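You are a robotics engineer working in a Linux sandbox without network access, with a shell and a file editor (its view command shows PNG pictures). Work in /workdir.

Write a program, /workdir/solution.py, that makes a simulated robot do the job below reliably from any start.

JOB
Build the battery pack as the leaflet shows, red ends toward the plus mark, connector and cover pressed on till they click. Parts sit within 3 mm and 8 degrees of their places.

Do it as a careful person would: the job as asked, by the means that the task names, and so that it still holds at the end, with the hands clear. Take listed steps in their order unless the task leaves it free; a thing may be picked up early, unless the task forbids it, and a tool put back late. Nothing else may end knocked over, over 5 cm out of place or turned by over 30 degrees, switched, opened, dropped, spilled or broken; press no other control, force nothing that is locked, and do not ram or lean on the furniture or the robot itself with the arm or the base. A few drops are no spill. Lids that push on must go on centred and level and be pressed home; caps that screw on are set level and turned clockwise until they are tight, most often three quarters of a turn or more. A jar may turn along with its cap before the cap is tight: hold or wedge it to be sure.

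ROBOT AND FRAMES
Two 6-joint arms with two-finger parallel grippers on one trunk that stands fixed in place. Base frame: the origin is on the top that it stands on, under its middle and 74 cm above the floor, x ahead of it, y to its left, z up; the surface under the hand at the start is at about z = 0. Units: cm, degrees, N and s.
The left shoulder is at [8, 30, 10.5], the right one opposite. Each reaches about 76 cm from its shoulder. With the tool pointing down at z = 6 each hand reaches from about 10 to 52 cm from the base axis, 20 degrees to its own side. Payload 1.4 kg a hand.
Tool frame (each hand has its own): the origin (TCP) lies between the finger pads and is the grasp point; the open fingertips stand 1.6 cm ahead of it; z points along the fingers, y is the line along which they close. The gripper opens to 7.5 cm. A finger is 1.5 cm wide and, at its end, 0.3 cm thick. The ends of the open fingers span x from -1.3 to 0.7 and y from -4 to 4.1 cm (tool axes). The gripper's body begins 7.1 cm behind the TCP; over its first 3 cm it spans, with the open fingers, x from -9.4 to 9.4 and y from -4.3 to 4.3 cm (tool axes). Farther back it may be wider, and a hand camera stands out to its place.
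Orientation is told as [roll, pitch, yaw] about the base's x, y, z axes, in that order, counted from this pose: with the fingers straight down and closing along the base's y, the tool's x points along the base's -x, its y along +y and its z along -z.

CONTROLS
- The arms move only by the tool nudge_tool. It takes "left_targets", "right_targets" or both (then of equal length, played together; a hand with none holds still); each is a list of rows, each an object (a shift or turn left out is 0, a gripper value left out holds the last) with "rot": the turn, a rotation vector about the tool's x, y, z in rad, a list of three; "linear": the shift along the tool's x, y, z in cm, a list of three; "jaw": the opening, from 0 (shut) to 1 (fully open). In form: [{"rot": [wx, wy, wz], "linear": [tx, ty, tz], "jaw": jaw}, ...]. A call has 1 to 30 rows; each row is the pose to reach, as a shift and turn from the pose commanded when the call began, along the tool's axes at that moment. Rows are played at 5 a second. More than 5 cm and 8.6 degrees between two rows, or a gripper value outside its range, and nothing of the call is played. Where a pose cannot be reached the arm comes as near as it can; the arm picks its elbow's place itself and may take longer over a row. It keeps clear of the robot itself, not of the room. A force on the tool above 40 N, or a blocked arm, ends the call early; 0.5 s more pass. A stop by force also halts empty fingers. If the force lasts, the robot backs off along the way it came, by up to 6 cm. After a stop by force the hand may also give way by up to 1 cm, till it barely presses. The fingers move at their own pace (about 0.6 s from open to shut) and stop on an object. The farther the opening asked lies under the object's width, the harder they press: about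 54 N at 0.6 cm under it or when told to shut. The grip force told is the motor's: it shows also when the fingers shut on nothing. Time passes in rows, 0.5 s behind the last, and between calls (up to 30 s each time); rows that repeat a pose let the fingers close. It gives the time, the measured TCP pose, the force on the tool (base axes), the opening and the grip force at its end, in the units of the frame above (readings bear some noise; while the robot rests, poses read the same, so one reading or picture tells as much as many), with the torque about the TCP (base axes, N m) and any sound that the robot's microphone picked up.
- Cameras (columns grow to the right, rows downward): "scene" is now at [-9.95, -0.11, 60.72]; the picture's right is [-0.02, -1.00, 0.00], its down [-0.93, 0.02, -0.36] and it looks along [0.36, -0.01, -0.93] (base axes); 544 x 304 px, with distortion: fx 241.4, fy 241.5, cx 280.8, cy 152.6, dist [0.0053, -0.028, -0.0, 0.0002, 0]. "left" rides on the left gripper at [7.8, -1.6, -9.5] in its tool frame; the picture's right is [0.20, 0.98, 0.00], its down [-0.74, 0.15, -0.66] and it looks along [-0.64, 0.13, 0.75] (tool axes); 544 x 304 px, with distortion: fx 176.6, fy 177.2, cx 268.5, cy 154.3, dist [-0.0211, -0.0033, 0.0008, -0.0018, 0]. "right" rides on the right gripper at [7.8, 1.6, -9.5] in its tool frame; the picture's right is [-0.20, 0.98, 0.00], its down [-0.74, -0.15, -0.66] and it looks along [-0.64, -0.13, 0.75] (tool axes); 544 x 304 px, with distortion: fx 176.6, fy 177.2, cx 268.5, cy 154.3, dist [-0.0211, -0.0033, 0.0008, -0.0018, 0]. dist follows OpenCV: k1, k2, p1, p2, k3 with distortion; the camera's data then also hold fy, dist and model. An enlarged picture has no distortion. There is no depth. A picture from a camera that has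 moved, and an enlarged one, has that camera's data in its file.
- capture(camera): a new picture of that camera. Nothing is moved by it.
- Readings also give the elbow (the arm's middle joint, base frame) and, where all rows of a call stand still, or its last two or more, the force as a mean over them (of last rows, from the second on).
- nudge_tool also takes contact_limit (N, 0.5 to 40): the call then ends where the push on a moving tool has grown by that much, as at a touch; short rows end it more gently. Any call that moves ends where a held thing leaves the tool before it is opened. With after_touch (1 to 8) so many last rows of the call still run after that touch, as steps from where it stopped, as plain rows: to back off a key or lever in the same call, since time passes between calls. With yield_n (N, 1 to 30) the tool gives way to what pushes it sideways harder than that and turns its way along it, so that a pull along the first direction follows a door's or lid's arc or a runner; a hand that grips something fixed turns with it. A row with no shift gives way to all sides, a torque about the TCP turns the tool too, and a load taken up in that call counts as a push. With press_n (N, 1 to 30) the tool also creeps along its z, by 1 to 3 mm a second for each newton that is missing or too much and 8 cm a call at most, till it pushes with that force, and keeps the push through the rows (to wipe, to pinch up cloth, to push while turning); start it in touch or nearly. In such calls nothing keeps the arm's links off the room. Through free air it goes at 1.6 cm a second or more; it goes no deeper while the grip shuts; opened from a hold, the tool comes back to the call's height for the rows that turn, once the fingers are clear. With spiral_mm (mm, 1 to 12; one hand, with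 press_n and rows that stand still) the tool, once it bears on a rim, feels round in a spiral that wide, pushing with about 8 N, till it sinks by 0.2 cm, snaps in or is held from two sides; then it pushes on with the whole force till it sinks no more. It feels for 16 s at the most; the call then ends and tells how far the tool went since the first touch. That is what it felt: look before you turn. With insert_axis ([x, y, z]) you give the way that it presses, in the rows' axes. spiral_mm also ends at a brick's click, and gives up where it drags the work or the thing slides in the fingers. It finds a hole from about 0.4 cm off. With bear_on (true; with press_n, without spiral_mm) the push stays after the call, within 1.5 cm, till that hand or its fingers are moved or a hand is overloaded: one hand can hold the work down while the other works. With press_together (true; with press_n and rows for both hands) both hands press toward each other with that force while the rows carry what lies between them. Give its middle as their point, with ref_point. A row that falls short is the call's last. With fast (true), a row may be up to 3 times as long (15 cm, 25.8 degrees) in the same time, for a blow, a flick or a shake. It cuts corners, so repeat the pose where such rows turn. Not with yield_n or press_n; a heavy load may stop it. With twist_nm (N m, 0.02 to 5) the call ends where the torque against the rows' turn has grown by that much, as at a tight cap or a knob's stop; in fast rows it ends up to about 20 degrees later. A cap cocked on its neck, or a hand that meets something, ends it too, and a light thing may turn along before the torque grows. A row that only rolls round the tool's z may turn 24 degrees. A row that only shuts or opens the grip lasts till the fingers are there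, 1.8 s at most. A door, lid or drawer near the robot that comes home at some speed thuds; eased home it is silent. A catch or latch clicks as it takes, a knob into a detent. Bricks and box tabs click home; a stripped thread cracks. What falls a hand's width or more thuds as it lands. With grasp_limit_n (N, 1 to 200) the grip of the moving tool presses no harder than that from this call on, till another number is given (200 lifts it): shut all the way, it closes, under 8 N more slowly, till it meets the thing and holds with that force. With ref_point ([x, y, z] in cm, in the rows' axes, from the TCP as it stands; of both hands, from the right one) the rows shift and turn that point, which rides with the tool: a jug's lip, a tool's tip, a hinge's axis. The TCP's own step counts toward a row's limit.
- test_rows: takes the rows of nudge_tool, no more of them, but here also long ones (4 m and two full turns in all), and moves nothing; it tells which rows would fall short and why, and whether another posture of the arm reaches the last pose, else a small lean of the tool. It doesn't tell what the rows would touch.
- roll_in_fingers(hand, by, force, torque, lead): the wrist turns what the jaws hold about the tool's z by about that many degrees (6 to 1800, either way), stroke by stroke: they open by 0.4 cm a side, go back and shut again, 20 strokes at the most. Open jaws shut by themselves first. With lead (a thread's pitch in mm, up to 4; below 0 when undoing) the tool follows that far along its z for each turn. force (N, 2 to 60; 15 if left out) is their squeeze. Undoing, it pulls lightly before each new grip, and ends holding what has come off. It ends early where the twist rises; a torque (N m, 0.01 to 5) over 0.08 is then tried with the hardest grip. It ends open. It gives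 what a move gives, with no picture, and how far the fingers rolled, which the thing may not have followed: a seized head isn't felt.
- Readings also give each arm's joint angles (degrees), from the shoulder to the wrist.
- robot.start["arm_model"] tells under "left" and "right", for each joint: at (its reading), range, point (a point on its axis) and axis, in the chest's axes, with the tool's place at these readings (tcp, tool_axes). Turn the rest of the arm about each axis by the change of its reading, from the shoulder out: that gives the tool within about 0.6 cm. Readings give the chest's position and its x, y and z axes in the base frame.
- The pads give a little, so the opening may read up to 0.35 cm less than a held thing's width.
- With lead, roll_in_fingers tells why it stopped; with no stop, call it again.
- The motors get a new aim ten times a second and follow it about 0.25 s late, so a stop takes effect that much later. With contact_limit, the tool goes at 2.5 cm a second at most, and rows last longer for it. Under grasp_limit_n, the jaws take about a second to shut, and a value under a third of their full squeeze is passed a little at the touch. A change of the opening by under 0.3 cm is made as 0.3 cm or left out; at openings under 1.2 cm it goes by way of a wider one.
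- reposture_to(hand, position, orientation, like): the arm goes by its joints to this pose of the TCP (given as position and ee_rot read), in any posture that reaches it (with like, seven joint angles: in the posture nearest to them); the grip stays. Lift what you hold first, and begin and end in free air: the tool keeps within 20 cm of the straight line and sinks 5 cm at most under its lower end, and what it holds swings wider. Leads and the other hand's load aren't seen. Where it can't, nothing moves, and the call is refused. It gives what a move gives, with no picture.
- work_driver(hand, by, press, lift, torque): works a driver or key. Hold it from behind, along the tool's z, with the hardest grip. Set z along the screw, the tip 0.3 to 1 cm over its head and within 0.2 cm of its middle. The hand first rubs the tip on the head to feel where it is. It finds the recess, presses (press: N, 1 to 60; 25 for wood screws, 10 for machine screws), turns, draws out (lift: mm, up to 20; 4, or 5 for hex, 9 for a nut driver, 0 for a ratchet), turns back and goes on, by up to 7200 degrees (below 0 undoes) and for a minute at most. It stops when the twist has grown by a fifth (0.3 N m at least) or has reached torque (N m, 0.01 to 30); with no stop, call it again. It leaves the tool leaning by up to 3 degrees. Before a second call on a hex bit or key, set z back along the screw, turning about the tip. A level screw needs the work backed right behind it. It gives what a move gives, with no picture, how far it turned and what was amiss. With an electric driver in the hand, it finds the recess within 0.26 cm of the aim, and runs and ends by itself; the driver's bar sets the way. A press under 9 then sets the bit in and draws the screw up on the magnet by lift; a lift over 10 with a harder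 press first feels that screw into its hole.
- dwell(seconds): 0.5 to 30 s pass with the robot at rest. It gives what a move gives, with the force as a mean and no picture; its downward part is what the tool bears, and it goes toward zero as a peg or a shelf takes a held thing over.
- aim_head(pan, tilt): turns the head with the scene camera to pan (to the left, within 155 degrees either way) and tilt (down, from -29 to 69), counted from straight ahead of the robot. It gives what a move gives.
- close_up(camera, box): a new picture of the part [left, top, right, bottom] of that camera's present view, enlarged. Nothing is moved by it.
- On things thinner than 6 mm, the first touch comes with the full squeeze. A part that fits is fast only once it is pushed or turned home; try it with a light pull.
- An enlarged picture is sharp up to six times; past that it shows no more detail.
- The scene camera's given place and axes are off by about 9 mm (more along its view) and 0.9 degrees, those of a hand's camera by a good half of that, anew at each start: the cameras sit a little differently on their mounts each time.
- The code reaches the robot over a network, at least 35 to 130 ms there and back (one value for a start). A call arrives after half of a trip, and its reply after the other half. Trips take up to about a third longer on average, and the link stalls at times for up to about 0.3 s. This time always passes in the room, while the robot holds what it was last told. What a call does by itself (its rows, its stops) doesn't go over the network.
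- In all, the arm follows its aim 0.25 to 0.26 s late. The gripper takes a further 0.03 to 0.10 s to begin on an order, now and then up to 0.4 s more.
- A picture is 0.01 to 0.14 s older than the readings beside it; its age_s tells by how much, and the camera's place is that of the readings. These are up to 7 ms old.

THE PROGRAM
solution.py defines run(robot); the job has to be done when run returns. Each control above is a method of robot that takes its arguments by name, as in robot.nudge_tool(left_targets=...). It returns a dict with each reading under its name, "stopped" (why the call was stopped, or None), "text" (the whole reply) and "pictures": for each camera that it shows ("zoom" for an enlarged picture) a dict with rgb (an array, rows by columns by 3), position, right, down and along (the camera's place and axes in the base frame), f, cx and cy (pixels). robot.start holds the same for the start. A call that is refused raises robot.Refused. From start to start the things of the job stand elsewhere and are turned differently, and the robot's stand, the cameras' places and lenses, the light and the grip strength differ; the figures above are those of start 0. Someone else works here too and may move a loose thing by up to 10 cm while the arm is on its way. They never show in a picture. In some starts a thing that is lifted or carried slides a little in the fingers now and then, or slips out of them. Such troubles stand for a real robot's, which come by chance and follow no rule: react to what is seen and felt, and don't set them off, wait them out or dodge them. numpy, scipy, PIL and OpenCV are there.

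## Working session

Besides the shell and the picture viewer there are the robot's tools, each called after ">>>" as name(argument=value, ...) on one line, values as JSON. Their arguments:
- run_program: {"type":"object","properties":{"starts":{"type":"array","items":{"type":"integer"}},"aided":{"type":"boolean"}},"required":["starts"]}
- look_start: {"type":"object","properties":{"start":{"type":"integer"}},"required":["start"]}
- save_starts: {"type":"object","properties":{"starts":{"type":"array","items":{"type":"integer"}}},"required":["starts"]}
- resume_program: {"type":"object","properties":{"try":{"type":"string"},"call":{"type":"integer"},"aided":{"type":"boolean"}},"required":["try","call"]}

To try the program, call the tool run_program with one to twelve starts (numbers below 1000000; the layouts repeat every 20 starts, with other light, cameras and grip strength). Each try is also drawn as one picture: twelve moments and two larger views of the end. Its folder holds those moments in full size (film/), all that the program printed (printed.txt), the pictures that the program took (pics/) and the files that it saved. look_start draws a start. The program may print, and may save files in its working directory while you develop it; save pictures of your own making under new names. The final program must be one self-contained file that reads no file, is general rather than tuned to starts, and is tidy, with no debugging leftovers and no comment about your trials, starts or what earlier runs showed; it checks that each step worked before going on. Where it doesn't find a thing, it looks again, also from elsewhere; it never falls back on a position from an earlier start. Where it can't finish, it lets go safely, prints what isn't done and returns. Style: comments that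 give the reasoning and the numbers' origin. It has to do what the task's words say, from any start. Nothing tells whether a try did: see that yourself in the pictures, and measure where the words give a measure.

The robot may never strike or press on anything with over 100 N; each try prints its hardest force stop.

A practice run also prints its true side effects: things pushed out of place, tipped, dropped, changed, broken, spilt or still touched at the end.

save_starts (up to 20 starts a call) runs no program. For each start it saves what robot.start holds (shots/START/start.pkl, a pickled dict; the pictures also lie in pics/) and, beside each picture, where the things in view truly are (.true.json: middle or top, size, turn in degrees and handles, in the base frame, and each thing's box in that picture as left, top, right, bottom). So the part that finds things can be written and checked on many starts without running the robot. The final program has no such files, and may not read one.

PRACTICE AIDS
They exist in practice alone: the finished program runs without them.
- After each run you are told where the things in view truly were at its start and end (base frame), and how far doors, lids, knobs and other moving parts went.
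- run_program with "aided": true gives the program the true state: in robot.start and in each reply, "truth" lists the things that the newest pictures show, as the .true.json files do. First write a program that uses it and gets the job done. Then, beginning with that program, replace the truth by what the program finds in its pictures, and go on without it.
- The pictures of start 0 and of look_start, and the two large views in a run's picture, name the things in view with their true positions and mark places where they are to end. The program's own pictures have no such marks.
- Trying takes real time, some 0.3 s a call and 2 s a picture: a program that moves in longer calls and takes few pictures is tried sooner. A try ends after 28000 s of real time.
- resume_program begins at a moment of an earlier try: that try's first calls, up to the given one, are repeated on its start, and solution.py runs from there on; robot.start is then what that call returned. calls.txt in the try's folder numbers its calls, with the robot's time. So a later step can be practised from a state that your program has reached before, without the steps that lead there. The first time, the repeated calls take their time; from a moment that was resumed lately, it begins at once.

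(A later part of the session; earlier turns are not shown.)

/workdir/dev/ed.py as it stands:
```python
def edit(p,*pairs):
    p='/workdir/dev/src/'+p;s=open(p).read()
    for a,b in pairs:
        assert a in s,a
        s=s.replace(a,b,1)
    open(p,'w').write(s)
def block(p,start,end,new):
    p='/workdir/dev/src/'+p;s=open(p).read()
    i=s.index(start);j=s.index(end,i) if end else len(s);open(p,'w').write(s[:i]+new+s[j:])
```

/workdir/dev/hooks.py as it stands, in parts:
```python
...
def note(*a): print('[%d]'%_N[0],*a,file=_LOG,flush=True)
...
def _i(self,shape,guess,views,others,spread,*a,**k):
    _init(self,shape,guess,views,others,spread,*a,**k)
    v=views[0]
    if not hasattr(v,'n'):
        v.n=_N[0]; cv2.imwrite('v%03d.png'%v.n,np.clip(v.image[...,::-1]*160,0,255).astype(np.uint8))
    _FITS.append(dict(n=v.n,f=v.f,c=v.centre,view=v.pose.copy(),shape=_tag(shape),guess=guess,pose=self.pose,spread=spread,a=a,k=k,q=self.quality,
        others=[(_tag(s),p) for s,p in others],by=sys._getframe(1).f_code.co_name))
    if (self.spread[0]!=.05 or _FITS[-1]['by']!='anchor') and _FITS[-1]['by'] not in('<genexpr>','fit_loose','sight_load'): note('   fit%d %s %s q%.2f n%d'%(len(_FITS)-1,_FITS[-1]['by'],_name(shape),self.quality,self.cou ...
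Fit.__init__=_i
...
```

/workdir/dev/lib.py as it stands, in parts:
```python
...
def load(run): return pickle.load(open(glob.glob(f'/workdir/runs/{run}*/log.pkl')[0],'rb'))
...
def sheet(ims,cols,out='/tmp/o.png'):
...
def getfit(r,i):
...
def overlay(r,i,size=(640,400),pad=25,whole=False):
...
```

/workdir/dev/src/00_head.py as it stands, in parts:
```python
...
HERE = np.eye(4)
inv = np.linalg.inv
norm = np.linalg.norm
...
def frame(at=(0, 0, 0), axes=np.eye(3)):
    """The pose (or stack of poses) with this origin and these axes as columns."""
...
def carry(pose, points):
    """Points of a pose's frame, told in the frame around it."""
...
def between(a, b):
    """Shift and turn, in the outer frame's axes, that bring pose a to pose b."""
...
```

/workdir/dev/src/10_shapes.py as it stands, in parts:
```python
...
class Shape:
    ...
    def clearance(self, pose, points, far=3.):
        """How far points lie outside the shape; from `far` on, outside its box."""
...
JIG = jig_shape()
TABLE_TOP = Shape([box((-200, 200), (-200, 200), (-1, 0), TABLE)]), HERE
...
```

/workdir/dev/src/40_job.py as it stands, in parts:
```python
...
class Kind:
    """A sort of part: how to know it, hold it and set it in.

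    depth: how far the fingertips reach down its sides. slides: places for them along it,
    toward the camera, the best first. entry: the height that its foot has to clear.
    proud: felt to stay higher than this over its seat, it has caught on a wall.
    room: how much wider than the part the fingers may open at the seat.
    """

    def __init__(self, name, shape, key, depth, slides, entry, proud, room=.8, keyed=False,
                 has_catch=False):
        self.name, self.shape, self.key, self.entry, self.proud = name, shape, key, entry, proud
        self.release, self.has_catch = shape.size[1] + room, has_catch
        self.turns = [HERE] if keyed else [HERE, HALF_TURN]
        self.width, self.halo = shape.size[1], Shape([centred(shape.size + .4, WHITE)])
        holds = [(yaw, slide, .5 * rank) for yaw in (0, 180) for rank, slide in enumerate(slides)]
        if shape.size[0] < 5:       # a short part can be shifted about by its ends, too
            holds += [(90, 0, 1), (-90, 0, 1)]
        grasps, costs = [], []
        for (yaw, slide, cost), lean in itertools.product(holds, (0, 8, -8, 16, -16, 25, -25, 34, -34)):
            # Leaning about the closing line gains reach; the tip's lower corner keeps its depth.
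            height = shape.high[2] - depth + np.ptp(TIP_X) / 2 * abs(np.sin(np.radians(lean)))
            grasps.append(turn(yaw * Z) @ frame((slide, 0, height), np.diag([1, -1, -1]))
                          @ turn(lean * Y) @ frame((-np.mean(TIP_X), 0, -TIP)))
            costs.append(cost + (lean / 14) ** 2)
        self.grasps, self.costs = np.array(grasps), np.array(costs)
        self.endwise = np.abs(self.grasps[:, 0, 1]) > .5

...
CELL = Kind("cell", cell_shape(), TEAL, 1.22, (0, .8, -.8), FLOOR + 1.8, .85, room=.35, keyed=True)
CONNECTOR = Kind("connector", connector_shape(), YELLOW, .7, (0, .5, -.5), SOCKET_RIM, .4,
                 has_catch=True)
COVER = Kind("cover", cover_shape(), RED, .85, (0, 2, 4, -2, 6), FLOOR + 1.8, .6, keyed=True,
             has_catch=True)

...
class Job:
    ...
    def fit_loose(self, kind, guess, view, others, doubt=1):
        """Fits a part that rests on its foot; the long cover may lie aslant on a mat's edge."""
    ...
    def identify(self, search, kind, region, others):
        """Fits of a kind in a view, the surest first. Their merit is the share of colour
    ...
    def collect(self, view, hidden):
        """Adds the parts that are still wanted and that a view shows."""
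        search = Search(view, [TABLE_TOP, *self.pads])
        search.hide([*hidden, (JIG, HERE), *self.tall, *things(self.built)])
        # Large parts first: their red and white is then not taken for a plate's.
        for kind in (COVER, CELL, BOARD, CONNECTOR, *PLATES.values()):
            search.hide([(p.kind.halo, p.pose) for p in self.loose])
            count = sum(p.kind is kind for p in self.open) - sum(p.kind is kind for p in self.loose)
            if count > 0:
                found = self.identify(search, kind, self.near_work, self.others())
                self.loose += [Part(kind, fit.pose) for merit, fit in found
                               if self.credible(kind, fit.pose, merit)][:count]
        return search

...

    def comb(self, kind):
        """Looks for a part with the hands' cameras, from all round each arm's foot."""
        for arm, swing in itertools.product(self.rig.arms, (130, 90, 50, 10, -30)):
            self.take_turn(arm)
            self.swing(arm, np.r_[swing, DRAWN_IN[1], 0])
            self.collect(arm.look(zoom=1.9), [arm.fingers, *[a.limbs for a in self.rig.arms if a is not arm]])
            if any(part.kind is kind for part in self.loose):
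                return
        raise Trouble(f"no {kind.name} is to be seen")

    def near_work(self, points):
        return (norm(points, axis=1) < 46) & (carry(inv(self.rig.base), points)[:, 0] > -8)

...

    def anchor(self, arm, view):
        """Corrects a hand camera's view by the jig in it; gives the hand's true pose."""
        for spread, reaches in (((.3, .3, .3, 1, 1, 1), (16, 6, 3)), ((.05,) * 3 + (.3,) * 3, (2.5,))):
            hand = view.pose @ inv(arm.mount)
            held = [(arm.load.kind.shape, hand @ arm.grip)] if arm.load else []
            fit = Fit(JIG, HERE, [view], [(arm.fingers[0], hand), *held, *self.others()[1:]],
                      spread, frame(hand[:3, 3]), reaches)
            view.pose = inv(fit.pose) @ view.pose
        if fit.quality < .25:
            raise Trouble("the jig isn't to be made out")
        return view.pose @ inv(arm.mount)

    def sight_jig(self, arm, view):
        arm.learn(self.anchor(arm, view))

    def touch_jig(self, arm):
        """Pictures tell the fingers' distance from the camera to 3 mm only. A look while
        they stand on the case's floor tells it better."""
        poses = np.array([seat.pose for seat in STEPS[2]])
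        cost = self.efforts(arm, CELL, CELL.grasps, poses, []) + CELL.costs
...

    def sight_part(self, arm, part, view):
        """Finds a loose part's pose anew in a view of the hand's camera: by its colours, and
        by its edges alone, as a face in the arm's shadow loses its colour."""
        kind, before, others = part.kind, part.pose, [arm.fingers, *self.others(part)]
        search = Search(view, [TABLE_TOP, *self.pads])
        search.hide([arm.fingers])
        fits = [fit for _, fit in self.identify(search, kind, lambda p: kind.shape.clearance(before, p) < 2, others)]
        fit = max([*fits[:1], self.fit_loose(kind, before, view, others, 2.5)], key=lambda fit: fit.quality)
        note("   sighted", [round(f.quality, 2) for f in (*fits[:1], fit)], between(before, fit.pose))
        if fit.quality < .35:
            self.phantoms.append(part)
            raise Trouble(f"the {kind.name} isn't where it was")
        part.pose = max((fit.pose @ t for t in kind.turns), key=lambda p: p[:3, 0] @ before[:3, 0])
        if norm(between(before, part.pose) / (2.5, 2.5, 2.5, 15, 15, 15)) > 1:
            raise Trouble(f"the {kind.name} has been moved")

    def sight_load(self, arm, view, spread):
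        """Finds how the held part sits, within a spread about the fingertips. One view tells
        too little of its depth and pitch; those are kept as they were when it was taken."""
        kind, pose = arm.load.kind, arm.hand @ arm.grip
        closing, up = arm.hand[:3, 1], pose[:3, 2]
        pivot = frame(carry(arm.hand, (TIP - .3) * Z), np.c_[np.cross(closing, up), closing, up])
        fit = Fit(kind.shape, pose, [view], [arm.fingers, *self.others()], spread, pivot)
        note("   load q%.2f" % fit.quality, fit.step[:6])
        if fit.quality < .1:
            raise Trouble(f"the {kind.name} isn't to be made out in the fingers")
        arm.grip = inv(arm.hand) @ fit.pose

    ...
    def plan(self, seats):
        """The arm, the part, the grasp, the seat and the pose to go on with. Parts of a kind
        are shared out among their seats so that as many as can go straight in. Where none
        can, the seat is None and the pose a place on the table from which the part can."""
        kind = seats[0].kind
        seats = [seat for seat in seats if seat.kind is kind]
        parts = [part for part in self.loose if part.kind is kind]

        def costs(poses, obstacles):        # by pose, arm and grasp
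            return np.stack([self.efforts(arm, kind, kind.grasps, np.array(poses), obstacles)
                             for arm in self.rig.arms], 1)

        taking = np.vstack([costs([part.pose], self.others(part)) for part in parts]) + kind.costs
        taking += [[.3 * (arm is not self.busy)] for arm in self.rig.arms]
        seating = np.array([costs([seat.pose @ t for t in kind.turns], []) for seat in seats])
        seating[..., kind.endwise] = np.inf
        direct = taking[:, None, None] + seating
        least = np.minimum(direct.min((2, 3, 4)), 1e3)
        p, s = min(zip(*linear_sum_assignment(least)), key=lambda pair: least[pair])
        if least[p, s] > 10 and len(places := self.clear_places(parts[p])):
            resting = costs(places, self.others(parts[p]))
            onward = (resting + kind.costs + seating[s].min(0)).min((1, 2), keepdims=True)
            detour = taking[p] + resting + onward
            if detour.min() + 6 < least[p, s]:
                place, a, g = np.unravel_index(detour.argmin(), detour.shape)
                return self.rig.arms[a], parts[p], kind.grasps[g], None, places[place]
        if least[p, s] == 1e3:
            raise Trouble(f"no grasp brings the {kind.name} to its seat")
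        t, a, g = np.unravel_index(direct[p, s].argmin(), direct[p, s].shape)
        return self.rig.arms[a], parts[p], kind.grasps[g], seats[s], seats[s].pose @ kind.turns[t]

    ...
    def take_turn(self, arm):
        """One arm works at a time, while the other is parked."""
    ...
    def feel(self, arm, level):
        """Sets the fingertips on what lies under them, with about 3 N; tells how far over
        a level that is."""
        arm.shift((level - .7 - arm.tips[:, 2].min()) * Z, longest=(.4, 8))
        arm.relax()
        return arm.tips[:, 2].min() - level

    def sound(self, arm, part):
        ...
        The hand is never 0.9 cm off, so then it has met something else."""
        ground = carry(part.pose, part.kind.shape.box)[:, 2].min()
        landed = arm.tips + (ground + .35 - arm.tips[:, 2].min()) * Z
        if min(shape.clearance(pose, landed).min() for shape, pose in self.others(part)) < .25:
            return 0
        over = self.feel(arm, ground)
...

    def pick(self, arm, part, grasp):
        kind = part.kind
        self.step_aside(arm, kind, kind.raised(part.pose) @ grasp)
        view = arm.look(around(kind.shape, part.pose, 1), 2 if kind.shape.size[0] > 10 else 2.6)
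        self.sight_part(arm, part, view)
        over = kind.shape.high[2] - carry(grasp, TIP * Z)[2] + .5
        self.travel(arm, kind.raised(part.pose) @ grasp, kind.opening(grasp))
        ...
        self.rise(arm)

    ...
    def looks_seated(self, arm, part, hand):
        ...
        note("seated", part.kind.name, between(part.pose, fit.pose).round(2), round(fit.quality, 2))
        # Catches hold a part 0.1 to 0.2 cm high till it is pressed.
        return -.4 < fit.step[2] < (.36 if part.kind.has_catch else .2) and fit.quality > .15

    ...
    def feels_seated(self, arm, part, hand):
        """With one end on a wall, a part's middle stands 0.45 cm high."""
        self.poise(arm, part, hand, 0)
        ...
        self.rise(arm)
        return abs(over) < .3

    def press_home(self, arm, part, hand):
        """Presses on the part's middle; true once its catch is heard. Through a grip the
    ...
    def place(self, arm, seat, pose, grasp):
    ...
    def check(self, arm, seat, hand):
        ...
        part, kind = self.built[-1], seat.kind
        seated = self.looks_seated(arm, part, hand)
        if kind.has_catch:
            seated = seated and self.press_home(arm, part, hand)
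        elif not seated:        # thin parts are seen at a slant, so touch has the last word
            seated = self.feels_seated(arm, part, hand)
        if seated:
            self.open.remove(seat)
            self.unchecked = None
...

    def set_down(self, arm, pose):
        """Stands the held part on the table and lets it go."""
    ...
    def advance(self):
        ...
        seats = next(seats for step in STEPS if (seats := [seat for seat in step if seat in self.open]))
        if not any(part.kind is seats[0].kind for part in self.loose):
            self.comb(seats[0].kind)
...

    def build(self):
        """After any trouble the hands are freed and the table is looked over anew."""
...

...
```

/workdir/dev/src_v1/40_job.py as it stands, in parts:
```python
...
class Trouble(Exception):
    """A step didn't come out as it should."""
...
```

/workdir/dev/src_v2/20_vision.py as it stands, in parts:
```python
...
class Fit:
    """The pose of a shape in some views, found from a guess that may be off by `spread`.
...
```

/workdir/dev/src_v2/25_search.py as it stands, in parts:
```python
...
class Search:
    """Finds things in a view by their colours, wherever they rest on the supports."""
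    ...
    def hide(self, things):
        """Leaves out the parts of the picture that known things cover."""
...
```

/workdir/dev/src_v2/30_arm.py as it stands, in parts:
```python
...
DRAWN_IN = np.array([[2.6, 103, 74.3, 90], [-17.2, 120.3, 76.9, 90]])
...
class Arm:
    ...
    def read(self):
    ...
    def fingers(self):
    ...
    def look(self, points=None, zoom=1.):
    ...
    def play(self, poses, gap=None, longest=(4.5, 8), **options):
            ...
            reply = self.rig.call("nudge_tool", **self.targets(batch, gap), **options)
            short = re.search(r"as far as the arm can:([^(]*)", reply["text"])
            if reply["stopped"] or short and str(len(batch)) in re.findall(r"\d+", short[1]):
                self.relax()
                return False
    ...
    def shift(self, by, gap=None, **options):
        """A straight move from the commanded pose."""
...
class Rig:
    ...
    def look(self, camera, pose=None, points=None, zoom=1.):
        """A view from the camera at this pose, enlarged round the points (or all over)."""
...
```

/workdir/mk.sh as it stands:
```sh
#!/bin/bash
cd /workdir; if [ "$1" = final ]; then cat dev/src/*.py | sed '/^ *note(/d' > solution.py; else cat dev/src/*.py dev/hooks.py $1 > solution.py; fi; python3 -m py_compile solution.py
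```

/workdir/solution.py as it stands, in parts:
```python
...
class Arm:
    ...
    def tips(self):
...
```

```bash
cd /workdir; cat > /tmp/a.py <<'E'
exec(open('/workdir/dev/lib.py').read())
for r,i in (('038_start56',82),('038_start59',259),('038_start59',273)):
    d=getfit(r,i);out=[]
    for sp,re_ in ((d['spread'],(16,6,3)),((.6,.6,.6,2,2,2),(32,12,6,3)),((.6,.6,.6,1,1,1),(40,16,6,3))):
        t=time.time();f=Fit(JIG,HERE,[d['v']],d['others'],sp,d['a'][0],re_);out.append('q%.2f %s %.1fs'%(f.quality,f.step[:6].round(2),time.time()-t))
    print(r,i,*out,sep='\n  ')
sheet([overlay('038_start56',82,whole=True),overlay('038_start59',259,whole=True),overlay('038_start59',261,whole=True),overlay('038_start59',275,whole=True)],2)
E
OMP_NUM_THREADS=1 python3 /tmp/a.py
```

```text
038_start56
  82
  q0.26 [-0.66  0.32 -0.09  0.38 -0.12 -0.4 ] 0.1s
  q0.68 [ 0.51  0.63  1.04  0.85 -0.04 -0.09] 0.1s
  q0.68 [ 0.51  0.63  1.04  0.84 -0.05 -0.1 ] 0.1s
038_start59
  259
  q0.96 [-0.29 -0.08  0.08 -0.28 -1.64 -0.13] 0.1s
  q0.96 [-0.29 -0.07  0.08 -0.29 -1.68 -0.14] 0.1s
  q0.96 [-0.29 -0.08  0.08 -0.28 -1.65 -0.14] 0.1s
038_start59
  273
  q0.96 [0.16 0.22 0.04 0.03 1.39 0.08] 0.1s
  q0.96 [0.18 0.25 0.04 0.02 1.55 0.08] 0.1s
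  q0.96 [0.17 0.23 0.04 0.03 1.44 0.08] 0.1s
```

View /tmp/o.png

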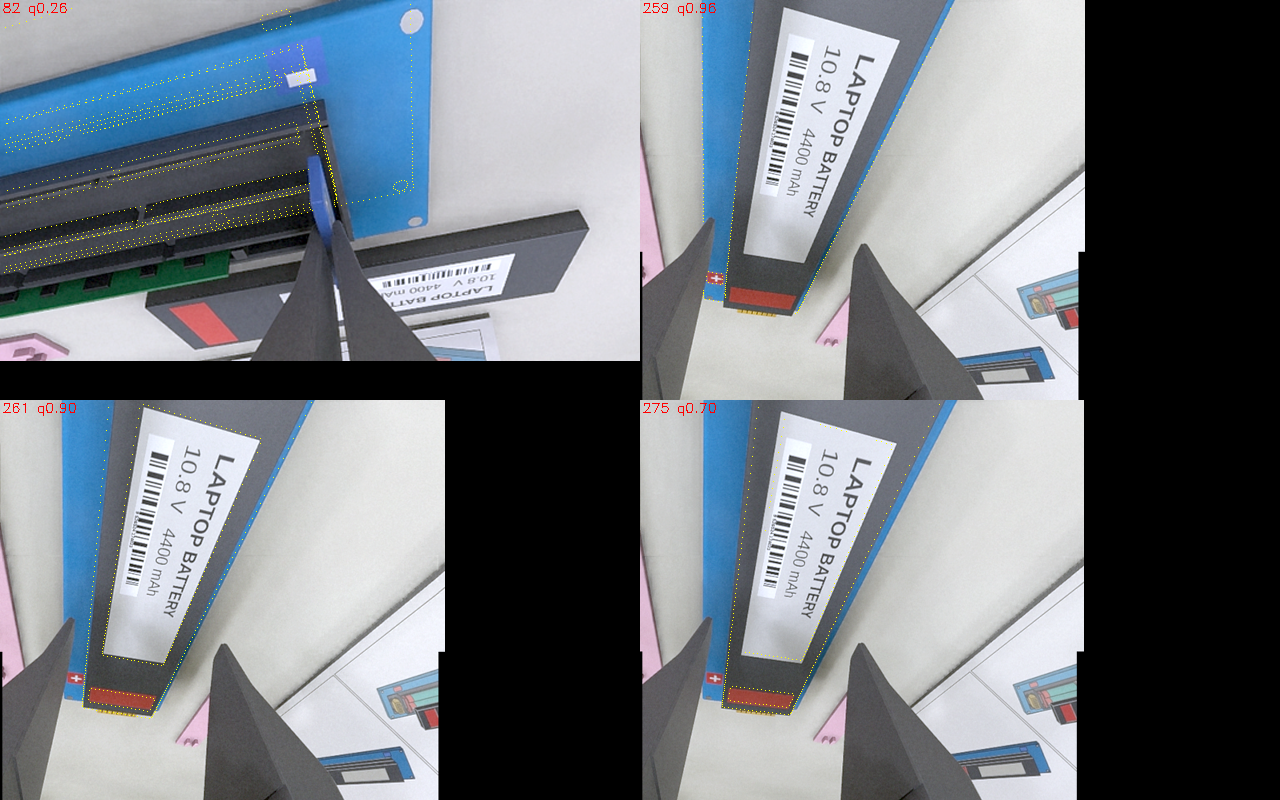

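```bash
cd /workdir; cat runs/03[5678]_start*/notes.txt | grep "   ! " | grep -v "heard" | sed 's/^\[[0-9]*\]//; s/[0-9.]\+/N/g' | cut -c1-330 | sort | uniq -c | sort -rn | head -12; grep "   ! " runs/038_start40/notes.txt | grep -v heard | cut -c1-400 | head -8
```

```text
      2     ! nudge_tool left hand out of reach, approached as far as the arm can: row N (row N: the arm would meet the robot's body; short by N cm and N degrees)
      1     ! nudge_tool stopped in row N (left hand): the held thing left the tool; the commanded pose is now the measured one
[66]    ! nudge_tool left hand out of reach, approached as far as the arm can: row 5 (row 5: the arm would meet the robot's body; short by 0.3 cm and 0.0 degrees)
[116]    ! nudge_tool left hand out of reach, approached as far as the arm can: row 4 (row 4: the arm would meet the robot's body; short by 0.4 cm and 0.0 degrees)
```

```bash
cd /workdir; f=$(grep -l "held thing left" runs/03[5678]_start*/notes.txt); echo $f; grep -B8 -A8 "held thing left" $f | grep -v identify | cut -c1-200
```

```text
runs/037_start25/notes.txt
[477]    load q0.33 q0.42 [ 0.47 -0.   -0.   -0.01 -0.    0.03] [  0.97  -0.     2.13  -0.01 -10.65   0.  ] 
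[477]    miss [0.06 0.46 0.15]
[482] left [ 0.02 -0.08 -0.28 -0.38 -0.51 -0.09] 0 0
[483]    gap 1.25 -> 1.29 0.0
[486]    fit656 anchor jig q0.74 n1417 [-0.11 -0.11  0.02  0.07 -0.05 -0.1   0.01]
[486]    fit658 inspect board q0.34 n175 [ 0.01 -0.    0.43 -0.01  5.77 -0.   -0.02]
[486] seated board [-0.   -0.01  0.43  5.77  0.01 -0.  ] 0.34
[491]    gap 0 -> 0.34 51.8
[492]    ! nudge_tool stopped in row 3 (left hand): the held thing left the tool; the commanded pose is now the measured one
[495]    fit659 anchor jig q0.72 n998 [ 0.07  0.05 -0.05 -0.02  0.16  0.03  0.01]
[495]    load q0.30 q0.42 [ 0.01 -0.   -0.   -0.01 -0.01  0.06] [ 0.21  0.   -0.44 -0.   -1.79  0.  ] 
[495]    miss [0.12 0.1  2.2 ]
[497]    fit663 anchor jig q0.75 n1059 [ 0.01  0.05 -0.04 -0.08  0.11  0.05  0.01]
[497]    load q0.37 q0.52 [ 0.4  -0.01 -0.   -0.01 -0.    0.03] [ 0.93 -0.   -1.05 -0.    2.66  0.01] 
[497]    miss [0.12 0.42 0.11]
[507] left [ 0.17 -0.22 -0.06 -0.37 -0.55  0.03] 0 0
[508]    gap 1.25 -> 1.3 0.1
```

```bash
cd /workdir; cp -r dev/src dev/src_v3; cat > /tmp/e.py <<'E'
exec(open('/workdir/dev/ed.py').read())
block('40_job.py','    def comb(self, kind):','    def near_work','''    def look_round(self, arm):
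        self.collect(arm.look(zoom=1.9), [arm.fingers, *[a.limbs for a in self.rig.arms if a is not arm]])

    def known(self, kind):
        return [part for part in self.loose if part.kind is kind]

    def comb(self, kind):
        """Looks for a part with the hands' cameras, from all round each arm's foot."""
        for arm, swing in itertools.product(self.rig.arms, (130, 90, 50, 10, -30)):
            self.take_turn(arm)
            self.swing(arm, np.r_[swing, DRAWN_IN[1], 0])
            self.look_round(arm)
            if self.known(kind):
                return
        raise Trouble(f"no {kind.name} is to be seen")

''')
block('40_job.py','    def anchor(self, arm, view):','    def sight_jig','''    def anchor(self, arm, view):
        """Corrects a hand camera's view by the jig in it; gives the hand's true pose."""
        def fitted(doubt, reaches):
            hand = view.pose @ inv(arm.mount)
            held = [(arm.load.kind.shape, hand @ arm.grip)] if arm.load else []
            return Fit(JIG, HERE, [view], [(arm.fingers[0], hand), *held, *self.others()[1:]],
                       doubt * np.repeat((.3, 1), 3), frame(hand[:3, 3]), reaches)

        fit = fitted(1, (16, 6, 3))
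        if fit.quality < .55:       # the case's many parallel edges can be taken for each other
            fit = max(fit, fitted(2, (32, 12, 6, 3)), key=lambda fit: fit.quality)
        view.pose = inv(fit.pose) @ view.pose
        fit = fitted(.2, (2.5,))
        view.pose = inv(fit.pose) @ view.pose
        if fit.quality < .25:
            raise Trouble("the jig isn't to be made out")
        return view.pose @ inv(arm.mount)

''')
block('40_job.py','    def sight_part(self, arm, part, view):','    def sight_load','''    def sight_part(self, arm, part, view):
        """Finds a loose part's pose anew in a view of the hand's camera: by its colours, and
        by its edges alone, as a face in the arm's shadow loses its colour. True if it lies
        about where it was thought to; otherwise its grasp has to be planned again."""
        kind, before, others = part.kind, part.pose, [arm.fingers, *self.others(part)]
        search = Search(view, [TABLE_TOP, *self.pads])
        search.hide([arm.fingers])
        found = self.identify(search, kind, lambda p: kind.shape.clearance(before, p) < 2, others)
        fits = [fit for _, fit in found if not any(
            norm(between(twin.pose, fit.pose)[:3]) < 1.5 for twin in self.known(kind) if twin is not part)]
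        fit = max([*fits[:1], self.fit_loose(kind, before, view, others, 2.5)], key=lambda fit: fit.quality)
        note("   sighted", [round(float(f.quality), 2) for f in (*fits[:1], fit)], between(before, fit.pose))
        if fit.quality > .35:
            part.pose = max((fit.pose @ t for t in kind.turns), key=lambda p: p[:3, 0] @ before[:3, 0])
            return norm(between(before, part.pose) / (2.5, 2.5, 2.5, 15, 15, 15)) < 1
        count = len(self.known(kind))
        self.loose.remove(part)
        self.phantoms.append(part)
        self.look_round(arm)
        if len(self.known(kind)) < count:
            raise Trouble(f"the {kind.name} isn't where it was")
        return False

''')
edit('40_job.py',
('''sum(p.kind is kind for p in self.open) - sum(p.kind is kind for p in self.loose)''','''sum(seat.kind is kind for seat in self.open) - len(self.known(kind))'''),
('''        parts = [part for part in self.loose if part.kind is kind]

        def costs''','''        parts = self.known(kind)

        def costs'''),
('''        arm.shift((level - .7 - arm.tips[:, 2].min()) * Z, longest=(.4, 8))
''','''        if not arm.shift((level - .7 - arm.tips[:, 2].min()) * Z, longest=(.4, 8)):
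            raise Trouble("the hand was stopped on its way down")
'''),
('''ground = carry(part.pose, part.kind.shape.box)[:, 2].min()
        landed''','''ground = part.pose[2, 3] + part.kind.shape.low[2]
        landed'''),
('''    def pick(self, arm, part, grasp):
        kind = part.kind
''','''    def pick(self, arm, part, grasp):
        """Takes a part up, unless it turns out to lie elsewhere."""
        kind = part.kind
'''),
('''        self.sight_part(arm, part, view)
        over''','''        if not self.sight_part(arm, part, view):
            return
        over'''),
('''        """With one end on a wall, a part's middle stands 0.45 cm high."""''','''        """With one end on a wall, a part's middle stands 0.45 cm too high."""'''),
('''        return abs(over) < .3
''','''        return abs(over - part.kind.catch) < .3
'''),
('''        # Catches hold a part 0.1 to 0.2 cm high till it is pressed.
        return -.4 < fit.step[2] < (.36 if part.kind.has_catch else .2) and fit.quality > .15''',
'''        return -.4 < fit.step[2] < .2 + part.kind.catch and fit.quality > .15'''),
('''        seated = self.looks_seated(arm, part, hand)
        if kind.has_catch:
            seated = seated and self.press_home(arm, part, hand)
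        elif not seated:        # thin parts are seen at a slant, so touch has the last word
            seated = self.feels_seated(arm, part, hand)
        if seated:
''','''        # A picture tells heights poorly, so touch has the last word.
        seated = self.looks_seated(arm, part, hand) or self.feels_seated(arm, part, hand)
        if seated and (not kind.catch or self.press_home(arm, part, hand)):
'''),
('''    room: how much wider than the part the fingers may open at the seat.
''','''    room: how much wider than the part the fingers may open at the seat. catch: how high
    its catch, if it has one, holds it over its seat till it is pressed.
'''),
('''room=.8, keyed=False,
                 has_catch=False):''','''room=.8, catch=0, keyed=False):'''),
('self.release, self.has_catch = shape.size[1] + room, has_catch','self.release, self.catch = shape.size[1] + room, catch'),
('''SOCKET_RIM, .4,
                 has_catch=True)''','SOCKET_RIM, .4, catch=.15)'),
('''.6, keyed=True,
             has_catch=True)''','.6, catch=.15, keyed=True)'),
)
block('40_job.py','''        if not any(part.kind is seats[0].kind for part in self.loose):''','    def build','''        kind = seats[0].kind
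        if not self.known(kind):
            self.comb(kind)
        # A hand pose counts as a failure till it has proved good, so another is tried next.
        for _ in range(3):
            arm, part, grasp, seat, pose = self.plan(seats)
            self.failures.append((arm, part.pose @ grasp))
            self.pick(arm, part, grasp)
            if arm.load:
                break
        else:
            raise Trouble(f"the {kind.name} keeps turning up elsewhere")
        self.failures[-1] = arm, pose @ grasp
        if seat:
            self.place(arm, seat, pose, grasp)
        else:
            self.set_down(arm, pose)
        self.failures.pop()

''')
edit('30_arm.py',
('''            short = re.search(r"as far as the arm can:([^(]*)", reply["text"])
            if reply["stopped"] or short and str(len(batch)) in re.findall(r"\\d+", short[1]):
''','''            short = re.search(r"as far as the arm can:([^(]*)(.*)", reply["text"])
            if reply["stopped"] or short and (str(len(batch)) in re.findall(r"\\d+", short[1])
                                              or "would meet" in short[2]):
'''))
E
python3 /tmp/e.py; sed -i 's/part.kind.has_catch/part.kind.catch/; s/self.spread\[0\]!=.05/self.spread[0]>.07/' dev/hooks.py; grep -n has_catch dev/src/* dev/hooks.py; ./mk.sh
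```

```text
(no output)
```

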